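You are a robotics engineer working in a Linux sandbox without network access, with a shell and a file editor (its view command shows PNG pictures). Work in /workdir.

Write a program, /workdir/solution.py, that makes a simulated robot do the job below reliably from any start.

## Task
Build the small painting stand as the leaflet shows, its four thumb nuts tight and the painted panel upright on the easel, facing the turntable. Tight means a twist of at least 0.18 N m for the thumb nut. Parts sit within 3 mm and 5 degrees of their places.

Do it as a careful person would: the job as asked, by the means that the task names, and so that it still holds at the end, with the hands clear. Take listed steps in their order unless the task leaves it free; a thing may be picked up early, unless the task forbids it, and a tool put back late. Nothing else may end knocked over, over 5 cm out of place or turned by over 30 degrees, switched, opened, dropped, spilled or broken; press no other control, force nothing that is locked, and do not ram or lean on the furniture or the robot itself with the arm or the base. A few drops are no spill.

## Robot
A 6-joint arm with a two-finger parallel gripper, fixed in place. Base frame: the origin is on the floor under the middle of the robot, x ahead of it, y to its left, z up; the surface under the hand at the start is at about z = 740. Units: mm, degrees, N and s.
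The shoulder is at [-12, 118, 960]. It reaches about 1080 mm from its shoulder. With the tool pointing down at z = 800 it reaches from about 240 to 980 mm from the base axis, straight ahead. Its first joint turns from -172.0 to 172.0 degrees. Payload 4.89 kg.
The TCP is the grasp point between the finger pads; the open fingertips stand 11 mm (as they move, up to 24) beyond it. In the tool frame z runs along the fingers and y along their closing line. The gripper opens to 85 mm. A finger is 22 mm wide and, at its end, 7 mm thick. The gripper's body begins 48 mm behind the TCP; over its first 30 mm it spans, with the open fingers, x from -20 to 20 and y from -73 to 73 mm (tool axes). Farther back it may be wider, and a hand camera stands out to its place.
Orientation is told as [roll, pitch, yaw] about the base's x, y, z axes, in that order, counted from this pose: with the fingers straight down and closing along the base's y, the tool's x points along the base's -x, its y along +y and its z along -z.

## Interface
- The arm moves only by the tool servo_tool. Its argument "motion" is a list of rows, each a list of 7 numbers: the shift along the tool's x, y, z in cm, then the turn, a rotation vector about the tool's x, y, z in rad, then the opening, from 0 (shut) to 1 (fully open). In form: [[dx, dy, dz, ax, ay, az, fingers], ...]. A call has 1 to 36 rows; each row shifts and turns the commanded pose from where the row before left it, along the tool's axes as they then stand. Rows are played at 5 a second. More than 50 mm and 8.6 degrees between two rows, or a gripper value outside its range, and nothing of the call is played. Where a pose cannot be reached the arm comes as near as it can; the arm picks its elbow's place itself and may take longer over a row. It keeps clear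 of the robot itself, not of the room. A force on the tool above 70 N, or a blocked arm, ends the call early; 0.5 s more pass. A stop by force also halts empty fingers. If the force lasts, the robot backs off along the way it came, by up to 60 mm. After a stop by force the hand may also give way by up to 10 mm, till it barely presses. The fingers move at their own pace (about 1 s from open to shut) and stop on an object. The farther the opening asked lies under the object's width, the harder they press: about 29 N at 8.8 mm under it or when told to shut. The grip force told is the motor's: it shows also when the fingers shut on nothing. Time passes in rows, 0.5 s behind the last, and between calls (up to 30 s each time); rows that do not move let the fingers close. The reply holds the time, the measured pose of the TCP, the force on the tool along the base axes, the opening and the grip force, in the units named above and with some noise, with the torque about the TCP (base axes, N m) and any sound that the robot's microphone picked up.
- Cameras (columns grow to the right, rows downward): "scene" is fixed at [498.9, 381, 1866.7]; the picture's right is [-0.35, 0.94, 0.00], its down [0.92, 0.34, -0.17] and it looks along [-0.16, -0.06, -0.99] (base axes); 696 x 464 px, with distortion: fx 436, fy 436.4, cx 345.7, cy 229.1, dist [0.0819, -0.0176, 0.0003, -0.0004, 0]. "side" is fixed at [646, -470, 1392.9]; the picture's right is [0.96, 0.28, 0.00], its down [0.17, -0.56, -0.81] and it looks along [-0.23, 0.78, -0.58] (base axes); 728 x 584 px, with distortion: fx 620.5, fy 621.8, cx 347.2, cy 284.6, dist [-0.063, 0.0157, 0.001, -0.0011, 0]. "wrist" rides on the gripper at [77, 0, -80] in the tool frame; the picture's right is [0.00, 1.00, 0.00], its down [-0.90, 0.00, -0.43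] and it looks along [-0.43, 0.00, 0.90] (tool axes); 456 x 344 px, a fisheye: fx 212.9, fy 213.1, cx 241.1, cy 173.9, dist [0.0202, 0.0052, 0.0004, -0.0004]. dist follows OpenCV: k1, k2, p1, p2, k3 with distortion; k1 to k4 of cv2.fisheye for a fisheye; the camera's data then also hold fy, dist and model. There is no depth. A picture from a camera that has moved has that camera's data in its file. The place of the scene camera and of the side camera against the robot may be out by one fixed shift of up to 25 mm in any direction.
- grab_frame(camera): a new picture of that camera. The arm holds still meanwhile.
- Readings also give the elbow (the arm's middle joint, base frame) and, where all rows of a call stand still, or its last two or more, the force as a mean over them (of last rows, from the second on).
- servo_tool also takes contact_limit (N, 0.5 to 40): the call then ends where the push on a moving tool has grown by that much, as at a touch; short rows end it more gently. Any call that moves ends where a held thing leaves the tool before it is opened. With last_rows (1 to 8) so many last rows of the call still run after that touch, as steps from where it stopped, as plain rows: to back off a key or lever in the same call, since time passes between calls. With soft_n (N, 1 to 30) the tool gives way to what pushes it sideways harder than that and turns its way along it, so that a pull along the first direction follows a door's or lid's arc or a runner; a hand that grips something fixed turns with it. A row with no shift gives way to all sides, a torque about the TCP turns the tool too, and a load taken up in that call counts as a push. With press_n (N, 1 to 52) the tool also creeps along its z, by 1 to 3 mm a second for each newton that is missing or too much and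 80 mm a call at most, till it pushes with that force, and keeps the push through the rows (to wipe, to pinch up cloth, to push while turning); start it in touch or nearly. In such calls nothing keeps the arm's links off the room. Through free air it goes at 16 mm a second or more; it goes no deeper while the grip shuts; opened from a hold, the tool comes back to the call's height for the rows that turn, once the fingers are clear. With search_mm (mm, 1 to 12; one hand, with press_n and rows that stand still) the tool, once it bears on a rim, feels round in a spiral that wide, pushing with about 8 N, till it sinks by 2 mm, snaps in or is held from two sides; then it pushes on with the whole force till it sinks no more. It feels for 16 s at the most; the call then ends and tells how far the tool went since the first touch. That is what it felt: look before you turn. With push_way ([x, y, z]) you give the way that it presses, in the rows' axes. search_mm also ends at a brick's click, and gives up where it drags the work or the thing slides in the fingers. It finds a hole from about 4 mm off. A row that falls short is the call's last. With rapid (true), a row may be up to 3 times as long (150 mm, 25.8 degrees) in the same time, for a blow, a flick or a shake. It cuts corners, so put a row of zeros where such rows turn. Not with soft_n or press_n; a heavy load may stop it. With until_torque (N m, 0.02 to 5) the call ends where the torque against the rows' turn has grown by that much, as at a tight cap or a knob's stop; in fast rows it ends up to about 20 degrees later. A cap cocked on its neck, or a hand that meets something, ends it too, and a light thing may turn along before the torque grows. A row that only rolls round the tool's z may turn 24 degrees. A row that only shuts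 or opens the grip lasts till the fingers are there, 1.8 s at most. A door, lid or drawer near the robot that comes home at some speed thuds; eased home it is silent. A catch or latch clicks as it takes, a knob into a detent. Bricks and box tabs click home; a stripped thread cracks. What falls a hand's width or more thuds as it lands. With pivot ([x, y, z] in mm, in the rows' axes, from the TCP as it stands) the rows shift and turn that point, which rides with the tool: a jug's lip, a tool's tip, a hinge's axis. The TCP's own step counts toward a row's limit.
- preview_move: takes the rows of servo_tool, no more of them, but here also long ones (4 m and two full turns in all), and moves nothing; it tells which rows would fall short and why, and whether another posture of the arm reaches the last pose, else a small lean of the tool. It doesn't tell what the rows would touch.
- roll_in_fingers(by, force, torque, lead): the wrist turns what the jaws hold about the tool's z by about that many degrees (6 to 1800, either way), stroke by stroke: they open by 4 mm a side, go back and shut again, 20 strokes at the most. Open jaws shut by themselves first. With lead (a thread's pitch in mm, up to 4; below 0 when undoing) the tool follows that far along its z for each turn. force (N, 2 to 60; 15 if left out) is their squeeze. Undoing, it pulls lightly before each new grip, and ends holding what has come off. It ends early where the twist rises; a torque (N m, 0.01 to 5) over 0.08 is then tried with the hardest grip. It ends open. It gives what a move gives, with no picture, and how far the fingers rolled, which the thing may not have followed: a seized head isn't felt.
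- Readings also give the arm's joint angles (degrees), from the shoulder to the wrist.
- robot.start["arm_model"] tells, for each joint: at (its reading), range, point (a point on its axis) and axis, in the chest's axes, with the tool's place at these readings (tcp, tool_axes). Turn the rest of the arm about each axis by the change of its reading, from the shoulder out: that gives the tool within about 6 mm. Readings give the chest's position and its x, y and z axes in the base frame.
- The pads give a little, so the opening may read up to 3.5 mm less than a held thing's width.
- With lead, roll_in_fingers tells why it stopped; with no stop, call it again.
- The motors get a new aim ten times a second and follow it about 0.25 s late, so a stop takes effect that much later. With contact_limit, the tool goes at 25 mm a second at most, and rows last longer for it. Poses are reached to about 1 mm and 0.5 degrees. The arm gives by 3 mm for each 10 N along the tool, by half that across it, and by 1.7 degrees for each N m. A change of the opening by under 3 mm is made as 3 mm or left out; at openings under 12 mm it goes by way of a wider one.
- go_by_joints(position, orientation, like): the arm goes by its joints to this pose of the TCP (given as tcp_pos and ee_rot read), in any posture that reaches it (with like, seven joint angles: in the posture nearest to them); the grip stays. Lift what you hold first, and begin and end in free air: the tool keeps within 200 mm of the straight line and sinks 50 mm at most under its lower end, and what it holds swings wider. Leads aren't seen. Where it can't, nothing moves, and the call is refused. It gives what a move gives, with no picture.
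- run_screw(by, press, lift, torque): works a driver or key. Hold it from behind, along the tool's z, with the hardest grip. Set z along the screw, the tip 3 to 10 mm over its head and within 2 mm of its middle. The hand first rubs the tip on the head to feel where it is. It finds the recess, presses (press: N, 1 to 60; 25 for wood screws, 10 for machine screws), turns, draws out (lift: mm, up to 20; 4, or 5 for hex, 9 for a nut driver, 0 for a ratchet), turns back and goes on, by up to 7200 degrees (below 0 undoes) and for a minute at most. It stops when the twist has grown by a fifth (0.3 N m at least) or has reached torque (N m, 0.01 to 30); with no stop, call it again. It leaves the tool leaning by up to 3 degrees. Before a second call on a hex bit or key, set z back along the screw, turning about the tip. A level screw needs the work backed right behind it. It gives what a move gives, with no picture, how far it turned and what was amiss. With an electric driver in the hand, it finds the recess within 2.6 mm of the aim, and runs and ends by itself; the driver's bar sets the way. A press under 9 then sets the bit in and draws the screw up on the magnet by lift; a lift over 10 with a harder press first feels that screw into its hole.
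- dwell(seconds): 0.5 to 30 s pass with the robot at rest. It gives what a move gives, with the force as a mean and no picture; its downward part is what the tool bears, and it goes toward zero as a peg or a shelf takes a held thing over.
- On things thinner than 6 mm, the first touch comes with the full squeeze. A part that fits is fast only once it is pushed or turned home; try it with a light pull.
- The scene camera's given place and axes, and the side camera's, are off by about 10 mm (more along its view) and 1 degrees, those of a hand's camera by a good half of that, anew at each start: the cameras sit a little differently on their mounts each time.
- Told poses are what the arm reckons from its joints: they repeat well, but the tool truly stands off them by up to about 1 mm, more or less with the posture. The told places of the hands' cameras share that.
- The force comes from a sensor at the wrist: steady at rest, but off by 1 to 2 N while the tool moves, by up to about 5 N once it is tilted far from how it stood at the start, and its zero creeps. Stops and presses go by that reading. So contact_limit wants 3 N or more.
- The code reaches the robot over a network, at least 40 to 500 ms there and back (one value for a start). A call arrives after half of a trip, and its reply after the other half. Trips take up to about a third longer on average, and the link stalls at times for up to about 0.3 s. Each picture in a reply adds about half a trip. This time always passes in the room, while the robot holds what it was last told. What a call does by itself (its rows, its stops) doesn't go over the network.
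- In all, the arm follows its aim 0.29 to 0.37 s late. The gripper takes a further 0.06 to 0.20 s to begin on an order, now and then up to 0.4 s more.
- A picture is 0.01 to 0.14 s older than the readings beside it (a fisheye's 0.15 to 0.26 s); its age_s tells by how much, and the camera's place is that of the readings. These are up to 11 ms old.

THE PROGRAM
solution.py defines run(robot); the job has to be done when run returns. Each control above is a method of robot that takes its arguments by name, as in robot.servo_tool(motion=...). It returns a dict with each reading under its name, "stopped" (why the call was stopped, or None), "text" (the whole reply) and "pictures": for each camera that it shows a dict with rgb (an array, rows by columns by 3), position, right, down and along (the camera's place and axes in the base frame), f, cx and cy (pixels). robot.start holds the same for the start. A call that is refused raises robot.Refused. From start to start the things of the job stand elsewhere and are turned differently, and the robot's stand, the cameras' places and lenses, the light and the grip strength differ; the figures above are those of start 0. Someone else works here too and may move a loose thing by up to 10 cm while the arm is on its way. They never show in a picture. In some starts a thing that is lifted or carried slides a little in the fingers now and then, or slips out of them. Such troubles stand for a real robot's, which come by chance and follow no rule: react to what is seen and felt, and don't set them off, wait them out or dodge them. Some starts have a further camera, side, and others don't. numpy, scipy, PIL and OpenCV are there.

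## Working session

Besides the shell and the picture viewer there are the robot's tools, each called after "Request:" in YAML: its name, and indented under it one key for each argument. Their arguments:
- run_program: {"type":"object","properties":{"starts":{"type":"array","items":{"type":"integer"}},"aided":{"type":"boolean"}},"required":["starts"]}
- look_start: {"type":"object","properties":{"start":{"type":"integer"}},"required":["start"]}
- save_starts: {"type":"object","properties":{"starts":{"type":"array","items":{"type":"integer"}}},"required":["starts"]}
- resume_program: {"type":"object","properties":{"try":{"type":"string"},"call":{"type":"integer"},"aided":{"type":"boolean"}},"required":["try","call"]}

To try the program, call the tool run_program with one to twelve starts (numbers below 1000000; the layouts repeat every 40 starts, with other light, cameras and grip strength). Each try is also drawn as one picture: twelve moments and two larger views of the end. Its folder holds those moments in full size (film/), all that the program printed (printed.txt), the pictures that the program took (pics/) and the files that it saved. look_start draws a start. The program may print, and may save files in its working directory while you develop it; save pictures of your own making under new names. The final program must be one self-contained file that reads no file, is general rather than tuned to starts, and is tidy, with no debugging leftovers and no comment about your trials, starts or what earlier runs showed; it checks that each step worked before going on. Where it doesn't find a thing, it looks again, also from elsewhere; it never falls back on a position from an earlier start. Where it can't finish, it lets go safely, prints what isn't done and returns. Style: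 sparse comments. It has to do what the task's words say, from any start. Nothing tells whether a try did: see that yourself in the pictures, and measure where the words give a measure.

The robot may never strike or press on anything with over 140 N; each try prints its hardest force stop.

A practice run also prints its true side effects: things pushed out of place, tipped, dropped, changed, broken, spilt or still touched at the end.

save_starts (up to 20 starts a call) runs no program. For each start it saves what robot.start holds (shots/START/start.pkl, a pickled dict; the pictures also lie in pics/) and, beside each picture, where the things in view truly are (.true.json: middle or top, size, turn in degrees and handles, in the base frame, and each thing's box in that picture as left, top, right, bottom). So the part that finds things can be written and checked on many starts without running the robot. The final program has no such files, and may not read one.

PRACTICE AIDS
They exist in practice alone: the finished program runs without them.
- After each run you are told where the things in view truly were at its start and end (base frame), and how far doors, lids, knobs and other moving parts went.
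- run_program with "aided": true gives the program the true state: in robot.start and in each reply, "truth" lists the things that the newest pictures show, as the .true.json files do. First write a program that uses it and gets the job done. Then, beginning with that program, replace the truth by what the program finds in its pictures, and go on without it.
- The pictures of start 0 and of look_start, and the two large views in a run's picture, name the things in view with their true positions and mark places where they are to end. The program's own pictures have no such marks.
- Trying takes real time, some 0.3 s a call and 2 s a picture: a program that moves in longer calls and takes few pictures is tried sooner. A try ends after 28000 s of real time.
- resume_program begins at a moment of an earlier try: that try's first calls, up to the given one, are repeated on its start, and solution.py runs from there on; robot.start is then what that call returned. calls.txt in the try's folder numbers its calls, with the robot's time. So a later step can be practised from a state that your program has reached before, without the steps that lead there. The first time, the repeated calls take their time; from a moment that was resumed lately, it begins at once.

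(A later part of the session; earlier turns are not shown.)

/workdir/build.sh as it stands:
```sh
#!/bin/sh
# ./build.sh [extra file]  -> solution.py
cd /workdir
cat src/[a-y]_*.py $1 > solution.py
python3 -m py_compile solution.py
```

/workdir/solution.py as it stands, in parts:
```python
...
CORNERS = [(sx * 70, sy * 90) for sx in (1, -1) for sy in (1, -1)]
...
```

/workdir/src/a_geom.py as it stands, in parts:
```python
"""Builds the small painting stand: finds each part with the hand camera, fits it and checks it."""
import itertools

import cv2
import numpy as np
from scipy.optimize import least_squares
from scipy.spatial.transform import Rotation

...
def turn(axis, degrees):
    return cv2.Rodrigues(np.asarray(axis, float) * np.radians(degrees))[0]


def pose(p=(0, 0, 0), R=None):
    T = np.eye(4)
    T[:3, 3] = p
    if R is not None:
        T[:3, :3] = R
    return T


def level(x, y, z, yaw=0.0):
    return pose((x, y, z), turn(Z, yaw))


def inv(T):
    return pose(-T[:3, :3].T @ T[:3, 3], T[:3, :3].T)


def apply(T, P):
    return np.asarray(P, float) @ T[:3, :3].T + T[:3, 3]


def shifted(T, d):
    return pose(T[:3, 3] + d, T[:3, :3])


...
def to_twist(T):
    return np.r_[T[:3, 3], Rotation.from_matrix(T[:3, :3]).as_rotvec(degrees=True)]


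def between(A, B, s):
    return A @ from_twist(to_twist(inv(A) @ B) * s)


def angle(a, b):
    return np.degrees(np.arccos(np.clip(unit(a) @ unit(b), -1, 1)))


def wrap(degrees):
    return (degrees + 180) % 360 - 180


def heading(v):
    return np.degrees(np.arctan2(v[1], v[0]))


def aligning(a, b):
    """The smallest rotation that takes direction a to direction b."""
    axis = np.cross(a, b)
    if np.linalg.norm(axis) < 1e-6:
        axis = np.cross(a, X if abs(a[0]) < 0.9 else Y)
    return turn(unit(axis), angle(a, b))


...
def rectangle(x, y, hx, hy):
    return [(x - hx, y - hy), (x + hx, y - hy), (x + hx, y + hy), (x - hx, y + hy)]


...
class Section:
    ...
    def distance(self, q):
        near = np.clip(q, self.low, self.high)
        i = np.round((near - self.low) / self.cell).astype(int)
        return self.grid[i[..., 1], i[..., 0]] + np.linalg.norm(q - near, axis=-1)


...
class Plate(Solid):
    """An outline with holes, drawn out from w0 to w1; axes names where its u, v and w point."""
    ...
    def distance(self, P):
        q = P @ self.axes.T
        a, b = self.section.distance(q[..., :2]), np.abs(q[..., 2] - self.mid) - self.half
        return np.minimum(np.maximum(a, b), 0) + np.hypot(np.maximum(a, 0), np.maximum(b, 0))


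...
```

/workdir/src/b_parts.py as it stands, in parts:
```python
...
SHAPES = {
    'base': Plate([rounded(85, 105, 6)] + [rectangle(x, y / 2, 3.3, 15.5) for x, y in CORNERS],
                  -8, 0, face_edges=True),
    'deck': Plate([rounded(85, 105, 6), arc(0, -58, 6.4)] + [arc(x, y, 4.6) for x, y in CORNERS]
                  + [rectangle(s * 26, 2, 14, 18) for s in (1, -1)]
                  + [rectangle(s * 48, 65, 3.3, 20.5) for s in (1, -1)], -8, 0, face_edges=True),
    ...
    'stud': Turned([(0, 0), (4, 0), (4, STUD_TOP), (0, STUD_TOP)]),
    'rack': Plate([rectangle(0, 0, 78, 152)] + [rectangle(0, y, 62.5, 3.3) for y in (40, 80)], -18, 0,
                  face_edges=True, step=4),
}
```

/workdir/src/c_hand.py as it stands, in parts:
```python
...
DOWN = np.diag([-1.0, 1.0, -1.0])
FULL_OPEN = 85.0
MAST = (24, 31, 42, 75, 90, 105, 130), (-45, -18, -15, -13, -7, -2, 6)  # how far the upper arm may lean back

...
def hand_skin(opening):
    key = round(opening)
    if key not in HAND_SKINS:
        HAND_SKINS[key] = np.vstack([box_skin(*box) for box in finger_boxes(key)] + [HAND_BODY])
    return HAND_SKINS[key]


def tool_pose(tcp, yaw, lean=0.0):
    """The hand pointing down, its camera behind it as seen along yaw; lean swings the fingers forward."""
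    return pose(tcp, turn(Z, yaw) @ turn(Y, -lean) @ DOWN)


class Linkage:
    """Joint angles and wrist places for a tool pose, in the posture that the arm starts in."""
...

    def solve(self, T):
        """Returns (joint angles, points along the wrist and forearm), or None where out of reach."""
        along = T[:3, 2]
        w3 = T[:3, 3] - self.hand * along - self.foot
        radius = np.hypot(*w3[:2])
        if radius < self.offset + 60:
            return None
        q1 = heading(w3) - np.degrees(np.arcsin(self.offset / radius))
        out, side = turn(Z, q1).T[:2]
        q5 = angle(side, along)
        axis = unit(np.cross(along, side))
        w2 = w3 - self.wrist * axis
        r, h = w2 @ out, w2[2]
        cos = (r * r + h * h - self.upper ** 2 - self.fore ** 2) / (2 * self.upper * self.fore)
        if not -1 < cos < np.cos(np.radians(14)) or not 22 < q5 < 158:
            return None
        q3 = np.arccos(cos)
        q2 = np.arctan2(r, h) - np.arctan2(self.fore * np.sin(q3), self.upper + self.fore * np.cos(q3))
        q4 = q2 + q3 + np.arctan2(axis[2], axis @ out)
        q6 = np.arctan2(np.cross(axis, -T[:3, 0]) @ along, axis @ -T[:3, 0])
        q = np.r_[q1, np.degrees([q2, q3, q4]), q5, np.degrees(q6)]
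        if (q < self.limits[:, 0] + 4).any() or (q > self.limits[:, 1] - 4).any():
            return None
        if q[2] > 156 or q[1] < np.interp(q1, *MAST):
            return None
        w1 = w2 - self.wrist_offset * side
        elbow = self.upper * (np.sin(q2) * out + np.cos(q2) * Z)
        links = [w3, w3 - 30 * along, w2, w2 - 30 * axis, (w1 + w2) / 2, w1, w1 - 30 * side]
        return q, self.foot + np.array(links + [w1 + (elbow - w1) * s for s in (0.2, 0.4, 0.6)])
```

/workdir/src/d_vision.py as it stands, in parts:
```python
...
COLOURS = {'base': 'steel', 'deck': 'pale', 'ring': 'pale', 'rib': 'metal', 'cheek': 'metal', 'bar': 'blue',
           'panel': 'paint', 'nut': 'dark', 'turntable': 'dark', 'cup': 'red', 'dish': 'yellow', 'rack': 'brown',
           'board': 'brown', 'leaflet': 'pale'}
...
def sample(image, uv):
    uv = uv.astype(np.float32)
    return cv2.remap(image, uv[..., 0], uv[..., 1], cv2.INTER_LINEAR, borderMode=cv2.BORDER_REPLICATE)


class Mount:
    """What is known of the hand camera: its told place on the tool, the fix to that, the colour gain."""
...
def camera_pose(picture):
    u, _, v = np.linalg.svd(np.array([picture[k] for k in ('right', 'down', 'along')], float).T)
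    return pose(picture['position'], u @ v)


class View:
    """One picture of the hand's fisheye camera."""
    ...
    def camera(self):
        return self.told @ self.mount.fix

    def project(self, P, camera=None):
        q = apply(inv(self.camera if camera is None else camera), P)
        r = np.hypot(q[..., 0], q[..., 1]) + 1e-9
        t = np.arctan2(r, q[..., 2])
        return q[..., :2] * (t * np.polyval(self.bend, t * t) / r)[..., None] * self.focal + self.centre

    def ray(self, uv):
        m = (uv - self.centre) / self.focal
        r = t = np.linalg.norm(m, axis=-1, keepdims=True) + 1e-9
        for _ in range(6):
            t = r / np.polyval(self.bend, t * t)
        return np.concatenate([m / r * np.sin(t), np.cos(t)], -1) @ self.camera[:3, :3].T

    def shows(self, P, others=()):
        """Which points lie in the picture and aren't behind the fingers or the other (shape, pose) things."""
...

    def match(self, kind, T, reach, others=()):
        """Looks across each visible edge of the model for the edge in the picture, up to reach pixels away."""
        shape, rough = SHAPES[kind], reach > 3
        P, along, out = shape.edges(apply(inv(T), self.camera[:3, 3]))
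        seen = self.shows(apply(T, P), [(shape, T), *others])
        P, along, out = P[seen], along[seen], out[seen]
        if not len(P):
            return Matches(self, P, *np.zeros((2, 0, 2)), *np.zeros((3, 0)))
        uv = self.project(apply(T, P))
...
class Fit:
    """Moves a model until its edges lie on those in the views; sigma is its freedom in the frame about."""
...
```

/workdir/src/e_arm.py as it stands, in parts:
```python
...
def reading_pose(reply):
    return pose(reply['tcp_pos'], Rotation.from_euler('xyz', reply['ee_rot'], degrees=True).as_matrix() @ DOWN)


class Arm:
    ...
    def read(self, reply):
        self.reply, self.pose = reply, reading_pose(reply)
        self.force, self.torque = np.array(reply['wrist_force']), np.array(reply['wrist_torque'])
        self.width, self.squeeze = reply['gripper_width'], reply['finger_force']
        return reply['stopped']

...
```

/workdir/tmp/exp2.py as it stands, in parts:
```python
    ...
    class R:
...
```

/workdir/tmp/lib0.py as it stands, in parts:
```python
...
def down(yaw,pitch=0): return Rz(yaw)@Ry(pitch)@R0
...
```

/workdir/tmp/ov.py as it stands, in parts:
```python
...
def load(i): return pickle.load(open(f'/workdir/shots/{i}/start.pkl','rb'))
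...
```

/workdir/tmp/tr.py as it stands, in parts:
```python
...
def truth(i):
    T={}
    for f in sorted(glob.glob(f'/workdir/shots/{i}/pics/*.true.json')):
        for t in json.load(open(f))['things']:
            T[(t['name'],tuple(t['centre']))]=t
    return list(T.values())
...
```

```bash
cd /workdir && mv src/e_arm.py src/g_arm.py && python3 - <<'EOF'
p='/workdir/src/b_parts.py'
s=open(p).read()
s=s.replace("""    'rack': Plate([rectangle(0, 0, 78, 152)] + [rectangle(0, y, 62.5, 3.3) for y in (40, 80)], -18, 0,
                  face_edges=True, step=4),
""","""    'rack': Plate([rectangle(0, 0, 78, 152)] + [rectangle(0, y, 62.5, 3.3) for y in (42, 82)], -18, 0,
                  face_edges=True, step=4),
    'board': Plate([rectangle(0, 0, 42, 162)], -12, 0, face_edges=True, step=4),
    'leaflet': Plate([rectangle(0, 151.5, 220, 151.5)], -1, 1, (X, Z, -Y), step=8),
""")
open(p,'w').write(s)
p='/workdir/src/d_vision.py'
s=open(p).read()
s=s.replace("""    def match(self, kind""","""    @functools.cached_property
    def clear(self):
        \"\"\"Where the picture shows the room and not the hand, at a quarter of its size.\"\"\"
        height, width = self.rgb.shape[:2]
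        uv = np.dstack(np.meshgrid(np.arange(0, width + 3, 4.0), np.arange(0, height + 3, 4.0)))
        P = self.camera[:3, 3] + 400 * self.ray(uv)
        return self.shows(P.reshape(-1, 3)).reshape(uv.shape[:2]).astype(np.float32)

    def match(self, kind""")
open(p,'w').write(s)
p='/workdir/src/a_geom.py'
s=open(p).read()
s=s.replace("import itertools\n","import functools\nimport itertools\n").replace("from scipy.optimize import least_squares\n","")
open(p,'w').write(s)
EOF
cat > src/e_scan.py <<'EOF'


# ---------------------------------------------------------------- searching the table

UPRIGHT, INVERTED, ON_SIDE = np.eye(3), turn(X, 180), turn(X, 90)
RESTS = {'rib': [UPRIGHT, turn(Y, 90), turn(Y, -90), INVERTED], 'cheek': [turn(Y, 90), turn(Y, -90)],
         'bar': [UPRIGHT, ON_SIDE, INVERTED], 'panel': [ON_SIDE, ON_SIDE.T], 'ring': [UPRIGHT, INVERTED],
         'leaflet': [turn(X, -30)]}
RESTS.update({kind: [UPRIGHT, ON_SIDE, INVERTED] for kind in ('nut', 'cup', 'dish', 'turntable')})


def resting(kind, R, x, y, floor):
    """The pose of a part turned by R, its middle over (x, y) and its lowest point on the floor."""
    shape = SHAPES[kind]
    middle = R @ shape.middle
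    return pose((x - middle[0], y - middle[1], floor - (shape.P @ R[2]).min()), R)


class Chart:
    """The views' colours, laid out on level planes round a centre."""

    def __init__(self, views, centre, reach, cell=2.0):
        self.views, self.cell, self.layers = views, cell, {}
        steps = np.arange(-reach, reach + 1, cell)
        self.grid = np.dstack(np.meshgrid(centre[0] + steps, centre[1] + steps))

    def layer(self, colour, z):
        if (colour, z) not in self.layers:
            P = np.dstack([self.grid, np.full(self.grid.shape[:2], z)])
            total = count = 0
            for view in self.views:
                uv = view.project(P)
                seen = sample(view.clear, uv / 4)
                total, count = total + seen * sample(view.maps[colour], uv), count + seen
            self.layers[colour, z] = total / np.maximum(count, 0.5), np.minimum(2 * count, 1)
        return self.layers[colour, z]

    def stencil(self, kind, T):
        """What the part covers as seen from above, and a band round that."""
        shape = SHAPES[kind]
        half = int((shape.radius + 14) / self.cell)
        steps = np.arange(-half, half + 1) * self.cell
        heights = apply(T, shape.P)[:, 2]
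        P = np.stack(np.meshgrid(steps, steps, np.linspace(heights.min() + 1, heights.max() - 1, 7)), -1)
        inside = (shape.distance(apply(inv(T), P)).min(-1) < 0.5).astype(np.uint8)
        away = cv2.distanceTransform(1 - inside, cv2.DIST_L2, 3) * self.cell
        return inside.astype(np.float32), ((away > 4) & (away < 13)).astype(np.float32)

    def peaks(self, kind, R, floor, count, stencils=None, height=None):
        """The places and turns where the part's outline suits the colours best, as (score, pose)."""
        shape, T = SHAPES[kind], resting(kind, R, 0, 0, floor)
        value, seen = self.layer(COLOURS[kind], round(height or apply(T, shape.middle)[2]))
        stencils = stencils or self.stencil(kind, T)
        half = len(stencils[0]) // 2
        turns = 1 if shape.round and abs(R[2, 2]) > 0.9 else int(np.clip(shape.radius / 2, 8, 36)) * 2
        best, best_yaw = np.zeros_like(value), np.zeros_like(value)
        for yaw in np.arange(turns) * 360 / turns:
            spin = cv2.getRotationMatrix2D((half, half), -yaw, 1)
            inside, band = (cv2.warpAffine(s, spin, s.shape) for s in stencils)
            kernel = inside / inside.sum() - band / band.sum()
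            score = cv2.filter2D(value - 0.5 * seen, -1, kernel, borderType=cv2.BORDER_CONSTANT)
            best_yaw[score > best] = yaw
            best = np.maximum(best, score)
        found = []
        for _ in range(count):
            row, column = np.unravel_index(np.argmax(best), best.shape)
            if best[row, column] < 0.18:
                break
            found.append((best[row, column], level(*self.grid[row, column], 0, best_yaw[row, column]) @ T))
            cv2.circle(best, (int(column), int(row)), int(max(16, shape.radius / 3) / self.cell), 0, -1)
        return found
EOF
cat > tmp/t3.py <<'EOF'
exec(open('/workdir/tmp/dev.py').read())
import time; sys.path.insert(0,'/workdir/tmp'); from tr import truth
for i in range(0,40):
    s=pickle.load(open(f'/workdir/shots/{i}/start.pkl','rb'))
    m=Mount(inv(reading_pose(s))@camera_pose(s['pictures']['wrist'])); v=View(s['pictures']['wrist'],m,85)
    t=time.time(); ch=Chart([v],s['tcp_pos'],600,4.0)
    b=[t_ for t_ in truth(i) if t_['name']=='steel base plate'][0]
    o=[]
    for sc,T in ch.peaks('base',UPRIGHT,743,3):
        f=Fit('base',T,[v],(15,15,15,1.5,1.5,5),(8,5,3,2))
        o.append(f"{sc:.2f} d{np.hypot(*(f.pose[:2,3]-b['centre'][:2])):.0f} e{f.edge:.2f} c{f.colour:.2f} n{f.count}")
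    print(i,round(time.time()-t,1),' | '.join(o))
EOF
python3 tmp/t3.py
```

```text
0 0.7 0.87 d5 e0.96 c0.59 n420 | 0.49 d34 e0.34 c0.24 n420 | 0.47 d248 e0.26 c0.15 n409
1 0.6 0.91 d4 e0.97 c0.72 n420 | 0.48 d48 e0.26 c0.15 n420 | 0.47 d46 e0.23 c0.15 n420
2 0.7 0.66 d13 e0.88 c0.62 n305 | 0.51 d607 e0.66 c0.46 n219 | 0.49 d44 e0.46 c0.25 n327
3 0.6 0.75 d7 e0.90 c0.71 n328 | 0.51 d38 e0.35 c0.27 n344 | 0.45 d37 e0.32 c0.23 n341
4 0.6 0.68 d6 e0.98 c0.79 n303 | 0.54 d52 e0.35 c0.27 n382 | 0.44 d41 e0.11 c0.07 n420
5 0.8 0.72 d5 e0.96 c0.56 n319 | 0.51 d47 e0.40 c0.24 n371 | 0.42 d40 e0.13 c0.08 n362
6 0.6 0.92 d6 e0.97 c0.76 n420 | 0.54 d37 e0.46 c0.31 n420 | 0.51 d32 e0.41 c0.27 n420
7 0.6 0.86 d9 e0.97 c0.60 n378 | 0.51 d24 e0.40 c0.28 n420 | 0.50 d42 e0.51 c0.36 n327
8 0.6 0.94 d6 e0.98 c0.65 n420 | 0.60 d34 e0.44 c0.30 n420 | 0.51 d43 e0.40 c0.23 n420
9 0.6 0.71 d2 e0.90 c0.51 n326 | 0.43 d35 e0.30 c0.19 n356 | 0.41 d23 e0.41 c0.18 n324
10 0.6 0.55 d14 e0.78 c0.46 n249 | 0.52 d541 e0.50 c0.26 n397 | 0.44 d45 e0.18 c0.09 n249
11 0.7 0.93 d14 e0.96 c0.70 n420 | 0.55 d44 e0.49 c0.29 n420 | 0.51 d41 e0.47 c0.24 n420
12 0.7 0.93 d11 e0.97 c0.69 n420 | 0.56 d38 e0.47 c0.30 n420 | 0.50 d40 e0.44 c0.23 n420
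13 0.7 0.93 d4 e0.91 c0.77 n420 | 0.53 d33 e0.40 c0.33 n420 | 0.46 d34 e0.36 c0.31 n398
14 0.7 0.47 d584 e0.45 c0.34 n381 | 0.38 d323 e0.32 c0.17 n420 | 0.38 d300 e0.30 c0.10 n420
15 0.7 0.93 d11 e0.96 c0.73 n420 | 0.56 d33 e0.44 c0.30 n420 | 0.50 d45 e0.37 c0.25 n420
16 0.6 0.90 d4 e0.98 c0.79 n420 | 0.54 d29 e0.44 c0.33 n420 | 0.48 d48 e0.40 c0.25 n420
17 0.5 0.63 d11 e0.97 c0.71 n282 | 0.52 d38 e0.46 c0.31 n325 | 0.42 d550 e0.37 c0.23 n420
18 0.6 0.94 d4 e0.96 c0.65 n420 | 0.56 d32 e0.43 c0.30 n420 | 0.53 d33 e0.38 c0.25 n420
19 0.6 0.61 d3 e0.97 c0.63 n279 | 0.50 d32 e0.38 c0.30 n328 | 0.43 d395 e0.26 c0.19 n363
20 0.6 0.42 d575 e0.41 c0.31 n420 | 0.37 d631 e0.33 c0.21 n399 | 0.30 d398 e0.27 c0.18 n415
21 0.6 0.92 d9 e0.95 c0.57 n420 | 0.58 d33 e0.44 c0.27 n420 | 0.49 d56 e0.36 c0.21 n420
22 0.6 0.38 d904 e0.33 c0.20 n284 | 0.35 d7 e0.80 c0.51 n171 | 0.34 d304 e0.29 c0.11 n331
23 0.6 0.58 d579 e0.55 c0.38 n275 | 0.51 d13 e0.80 c0.53 n195 | 0.42 d39 e0.18 c0.08 n354
24 0.6 0.80 d5 e0.95 c0.67 n377 | 0.49 d42 e0.34 c0.24 n414 | 0.45 d37 e0.49 c0.38 n327
25 0.6 0.93 d3 e0.90 c0.63 n420 | 0.56 d32 e0.38 c0.30 n420 | 0.51 d34 e0.35 c0.26 n420
26 0.6 0.48 d588 e0.36 c0.25 n420 | 0.39 d602 e0.24 c0.12 n420 | 0.31 d572 e0.08 c0.06 n420
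27 0.6 0.44 d643 e0.42 c0.17 n420 | 0.35 d616 e0.17 c0.12 n420 | 0.33 d534 e0.22 c0.14 n406
28 0.5 0.79 d5 e0.96 c0.67 n352 | 0.55 d38 e0.45 c0.32 n392 | 0.42 d435 e0.31 c0.21 n335
29 0.6 0.63 d3 e0.96 c0.63 n253 | 0.43 d34 e0.34 c0.21 n319 | 0.43 d507 e0.45 c0.36 n195
30 0.6 0.88 d4 e0.89 c0.57 n398 | 0.49 d51 e0.32 c0.22 n420 | 0.48 d37 e0.38 c0.28 n367
31 0.6 0.59 d8 e0.98 c0.59 n223 | 0.47 d36 e0.25 c0.12 n303 | 0.41 d70 e0.28 c0.23 n359
32 0.5 0.72 d4 e0.99 c0.61 n300 | 0.43 d27 e0.33 c0.22 n401 | 0.40 d22 e0.42 c0.29 n230
33 0.5 0.55 d547 e0.48 c0.32 n337 | 0.49 d312 e0.32 c0.13 n420 | 0.46 d562 e0.39 c0.16 n386
34 0.6 0.92 d8 e0.95 c0.62 n420 | 0.53 d31 e0.42 c0.25 n420 | 0.51 d36 e0.41 c0.23 n420
35 0.5 0.50 d608 e0.55 c0.34 n297 | 0.38 d619 e0.27 c0.12 n407 | 0.37 d531 e0.31 c0.18 n336
36 0.5 0.74 d7 e0.93 c0.53 n360 | 0.54 d50 e0.37 c0.26 n389 | 0.47 d29 e0.50 c0.40 n327
37 0.5 0.56 d8 e0.97 c0.60 n225 | 0.48 d64 e0.23 c0.16 n367 | 0.40 d37 e0.49 c0.34 n220
38 0.6 0.66 d9 e0.95 c0.62 n303 | 0.46 d545 e0.49 c0.35 n324 | 0.45 d47 e0.37 c0.22 n330
39 0.6 0.34 d449 e0.31 c0.14 n298 | 0.32 d432 e0.28 c0.12 n368 | 0.31 d426 e0.21 c0.06 n396
```

```bash
cd /workdir && cat > src/f_room.py <<'EOF'


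# ---------------------------------------------------------------- what stands on the table

class Trouble(Exception):
    """A step didn't go as planned."""


class Thing:
    def __init__(self, kind, T):
        self.kind, self.shape, self.pose = kind, SHAPES[kind], T
        self.seat = None

    @property
    def middle(self):
        return apply(self.pose, self.shape.middle)


class Room:
    def __init__(self, table):
        self.table, self.things = table, []

    def add(self, kind, T):
        self.things.append(Thing(kind, T))
        return self.things[-1]

    def all(self, *kinds):
        return [thing for thing in self.things if thing.kind in kinds]

    def solids(self, *without):
        things = [thing for thing in self.things if thing not in without]
        return ([(thing.shape, thing.pose) for thing in things]
                + [(SHAPES['stud'], thing.pose @ pose((x, y, 0))) for thing in things if thing.kind == 'base'
                   for x, y in CORNERS])

    def floor(self, p, *without):
        """The height of what a small thing at p would stand on."""
        tops = [thing.pose[2, 3] for thing in self.all('base', 'deck', 'rack', 'board') if thing not in without
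                and (np.abs(apply(inv(thing.pose), p)[:2]) < thing.shape.high[:2]).all()]
        return max(tops, default=self.table)


class Obstacles:
    def __init__(self, solids, table=-np.inf):
        self.solids, self.table = [(shape, inv(T)) for shape, T in solids], table
        corners = [apply(T, list(itertools.product(*zip(shape.low, shape.high)))) for shape, T in solids]
        self.low = np.array([c.min(0) for c in corners]).reshape(-1, 3)
        self.high = np.array([c.max(0) for c in corners]).reshape(-1, 3)

    def gap(self, P, limit=25.0):
        """The least distance of the points from any obstacle, up to limit."""
        gap = min(limit, P[:, 2].min() - self.table)
        near = ((self.low < P.max(0) + limit) & (self.high > P.min(0) - limit)).all(1)
        for k in np.flatnonzero(near):
            shape, to_shape = self.solids[k]
            q, pad = apply(to_shape, P), max(gap, 0)
            q = q[((q > shape.low - pad) & (q < shape.high + pad)).all(1)]
            if len(q):
                gap = min(gap, shape.distance(q).min())
        return gap
EOF
cat > src/g_arm.py <<'EOF'


# ---------------------------------------------------------------- moving

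class Slipped(Trouble):
    """The held part left the fingers."""


def reading_pose(reply):
    return pose(reply['tcp_pos'], Rotation.from_euler('xyz', reply['ee_rot'], degrees=True).as_matrix() @ DOWN)


def from_polar(v):
    radius, azimuth, z, lean_x, lean_y, roll = v
    return level(0, 0, z, azimuth) @ pose((radius, 0, 0), turn((lean_x, lean_y, 0), 1) @ turn(Z, roll) @ DOWN)


def apart(A, B):
    d = to_twist(inv(A) @ B)
    return np.linalg.norm(d[:3]), np.linalg.norm(d[3:])


class Arm:
    """Turns poses into rows, and keeps track of the commanded pose (aim) beside the measured one."""

    def __init__(self, robot):
        self.robot, self.linkage = robot, Linkage(robot.start)
        self.read(robot.start)
        self.aim, self.opening = self.pose, self.width
        self.mount = Mount(inv(self.pose) @ camera_pose(robot.start['pictures']['wrist']))

    def read(self, reply):
        self.reply, self.pose = reply, reading_pose(reply)
        self.force, self.torque = np.array(reply['wrist_force']), np.array(reply['wrist_torque'])
        self.width, self.squeeze = reply['gripper_width'], reply['finger_force']
        return reply['stopped']

    def row(self, step=np.zeros(6)):
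        return [float(v) for v in (*step[:3] / 10, *np.radians(step[3:]), min(1.0, self.opening / FULL_OPEN))]

    def play(self, rows, **options):
        stopped = self.read(self.robot.servo_tool(motion=rows, **options))
        if stopped:
            self.aim = self.pose
        if stopped and 'left the tool' in stopped:
            raise Slipped('it slipped out of the fingers')
        return stopped

    def move(self, *path, step=40.0, rest=0, **options):
        """Goes through the poses in straight lines; returns why it stopped early, or None."""
        stops = [self.aim]
        for T in path:
            last = stops[-1]
            shift, swing = apart(last, T)
            count = int(max(shift / step, swing / 8.4)) + 1
            stops += [between(last, T, (k + 1) / count) for k in range(count)]
        stops += stops[-1:] * rest
        for first in range(0, len(stops) - 1, 36):
            part = stops[first:first + 37]
            stopped = self.play([self.row(to_twist(inv(a) @ b)) for a, b in zip(part, part[1:])], **options)
            if stopped:
                return stopped
            self.aim = part[-1]
            shift, swing = apart(self.aim, self.pose)
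            if shift > 15 or swing > 8 or 'out of reach' in self.reply['text']:
                self.aim = self.pose
                raise Trouble('the arm fell short of its aim')
        return None

    def set_fingers(self, opening):
        self.opening = float(np.clip(opening, 0, FULL_OPEN))
        self.play([self.row()])

    def feel(self):
        self.read(self.robot.dwell(seconds=0.5))
        return self.force

    def look(self):
        return View(self.robot.grab_frame(camera='wrist')['pictures']['wrist'], self.mount, self.width)

    def viewpoint(self, target, yaw, slant, distance):
        """The tool pose whose camera sees target along yaw, slant degrees off straight down."""
        camera = self.mount.told
        T = tool_pose((0, 0, 0), yaw, slant - angle(camera[:3, 2], Z))
        return shifted(T, target - apply(T @ camera, (0, 0, distance)))

    def clearance(self, T, points, obstacles, limit=25.0):
        """How far the tool's points and the wrist stay off the obstacles; negative where out of reach."""
        solution = self.linkage.solve(T)
        if solution is None:
            return -99.0
        return min(obstacles.gap(apply(T, points), limit), obstacles.gap(solution[1], limit + WRIST) - WRIST)

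    def polar(self, T):
        """Radius, azimuth, height, lean and roll, the roll counted as the last joint turns."""
        azimuth = heading(T[:3, 3])
        R = turn(Z, -azimuth) @ T[:3, :3]
        lean = aligning(-Z, R[:, 2])
        solution = self.linkage.solve(T, margin=-3)
        near = -12 - solution[0][5] if solution else -12
        roll = near + wrap(heading((lean.T @ R @ DOWN)[:, 0]) - near)
        return np.r_[np.hypot(*T[:2, 3]), azimuth, T[2, 3], to_twist(pose(R=lean))[3:5], roll]

    def within_reach(self, v):
        for shift in (0, 15, 30, 50, 75, 100, 130, 160):
            T = from_polar(v + np.eye(6)[0] * shift * np.sign(650 - v[0]))
            if self.linkage.solve(T):
                break
        return T

    def route(self, start, goal, points, obstacles):
        """The lowest clear way from start to goal, round the robot's axis; None if there is none."""
        a, b = self.polar(start), self.polar(goal)
        ends = [(T, min(8.0, self.clearance(T, points, obstacles))) for T in (start, goal)]

        def clear(T):
            need = min(gap - 1 + 0.4 * (np.linalg.norm(T[:2, 3] - end[:2, 3]) + apart(T, end)[1])
                       for end, gap in ends)
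            return self.clearance(T, points, obstacles) > np.clip(need, -2, 20)

        for rise in (None, 0, 30, 60, 100, 150, 210, 280):
            corners = [a, b]
            if rise is not None:
                corners[1:1] = [np.r_[v[:2], max(a[2], b[2]) + rise, v[3:]] for v in (a, b)]
            path = []
            for p, q in zip(corners, corners[1:]):
                d = np.abs(q - p)
                way = np.linalg.norm([d[0], np.radians(d[1]) * max(p[0], q[0]), d[2]])
                swing = np.linalg.norm([d[3], d[4], q[5] + q[1] - p[5] - p[1]])
                count = int(np.ceil(max(way / 44, swing / 8) - 0.01))
                leg = [self.within_reach(p + (q - p) * (k + 1) / count) for k in range(count)]
                path += leg + leg[-1:]
            if all(map(clear, path)):
                return path[:-2] + [goal]
        return None
EOF
python3 - <<'EOF'
p='/workdir/src/c_hand.py'
s=open(p).read()
s=s.replace("def solve(self, T):","def solve(self, T, margin=4):")
s=s.replace("(q < self.limits[:, 0] + 4).any() or (q > self.limits[:, 1] - 4).any()","(q < self.limits[:, 0] + margin).any() or (q > self.limits[:, 1] - margin).any()")
s=s.replace("FULL_OPEN = 85.0\n","FULL_OPEN, WRIST = 85.0, 58.0\n")
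open(p,'w').write(s)
EOF
cat > tmp/exp4.py <<'EOF'
import pickle
def run(robot):
    a=Arm(robot); pics=[]
    def go(T):
        a.move(*a.route(a.aim,T,hand_skin(85),Obstacles([],960)),step=48)
    def look():
        P=robot.grab_frame(camera='wrist')['pictures']['wrist']; pics.append(P); return View(P,a.mount,a.width)
    az=heading(a.pose[:3,3]); v=View(robot.start['pictures']['wrist'],a.mount,a.width)
    for d in (0,-30,30,None):
        fits=[Fit('base',T,[v],(15,15,15,1.5,1.5,5),(8,5,3,2)) for _,T in Chart([v],v.tool[:3,3],600,4.0).peaks('base',UPRIGHT,743,3)]
        f=max(fits,key=lambda f:f.edge*min(1,f.count/280))
        if f.edge*min(1,f.count/280)>0.8: break
        go(from_polar((640,az+d,1200,0,8,0))); v=look()
    base=f.pose[:3,3]; az=heading(base); pics.clear()
    for d in np.linspace(42,-48,8):
        go(shifted(from_polar((640,az+d+7,1050,0,0,90)),0)); look()
    for yaw,slant in ((40,40),(-30,10),(-100,35),(-170,20)):
        go(a.viewpoint(base,az+yaw,slant,350/np.cos(np.radians(slant)))); look()
    pickle.dump((pics,f.pose),open('survey.pkl','wb'))
    print(a.reply['time'])
EOF
./build.sh tmp/exp4.py
cat > tmp/fake.py <<'EOF'
exec(open('/workdir/tmp/dev.py').read())
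for i in range(40):
    s=pickle.load(open(f'/workdir/shots/{i}/start.pkl','rb'))
    class R: start=s
    a=Arm(R()); sys.path.insert(0,'/workdir/tmp'); from tr import truth
    base=np.array([t_ for t_ in truth(i) if t_['name']=='steel base plate'][0]['centre']); base[2]=751; az=heading(base)
    L=[from_polar((640,az+d+7,1050,0,0,90)) for d in np.linspace(42,-48,8)]+[a.viewpoint(base,az+yaw,slant,350/np.cos(np.radians(slant))) for yaw,slant in ((40,40),(-30,10),(-100,35),(-170,20))]
    cur=a.aim;o=[]
    for T in L:
        p=a.route(cur,T,hand_skin(85),Obstacles([],960)); o.append(p and len(p)); cur=T
    if None in o or i<3: print(i,o,[T[:3,3].round() for T in L[-4:]])
EOF
python3 tmp/fake.py
```

```text
0 [23, 4, 4, 4, 4, 4, 4, 4, 9, 10, 10, 9] [array([ 338.,  116., 1043.]), array([ 366.,  310., 1003.]), array([ 298.,  446., 1035.]), array([ 411.,  355., 1013.])]
1 [24, 4, 4, 4, 4, 4, 4, 4, 8, 10, 10, 9] [array([ 347.,  207., 1042.]), array([ 339.,  403., 1003.]), array([ 248.,  527., 1035.]), array([ 377.,  459., 1014.])]
2 [23, 4, 4, 4, 4, 4, 4, 4, 8, 10, 10, 9] [array([ 398.,  154., 1042.]), array([ 426.,  347., 1003.]), array([ 360.,  487., 1034.]), array([ 474.,  395., 1014.])]
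```

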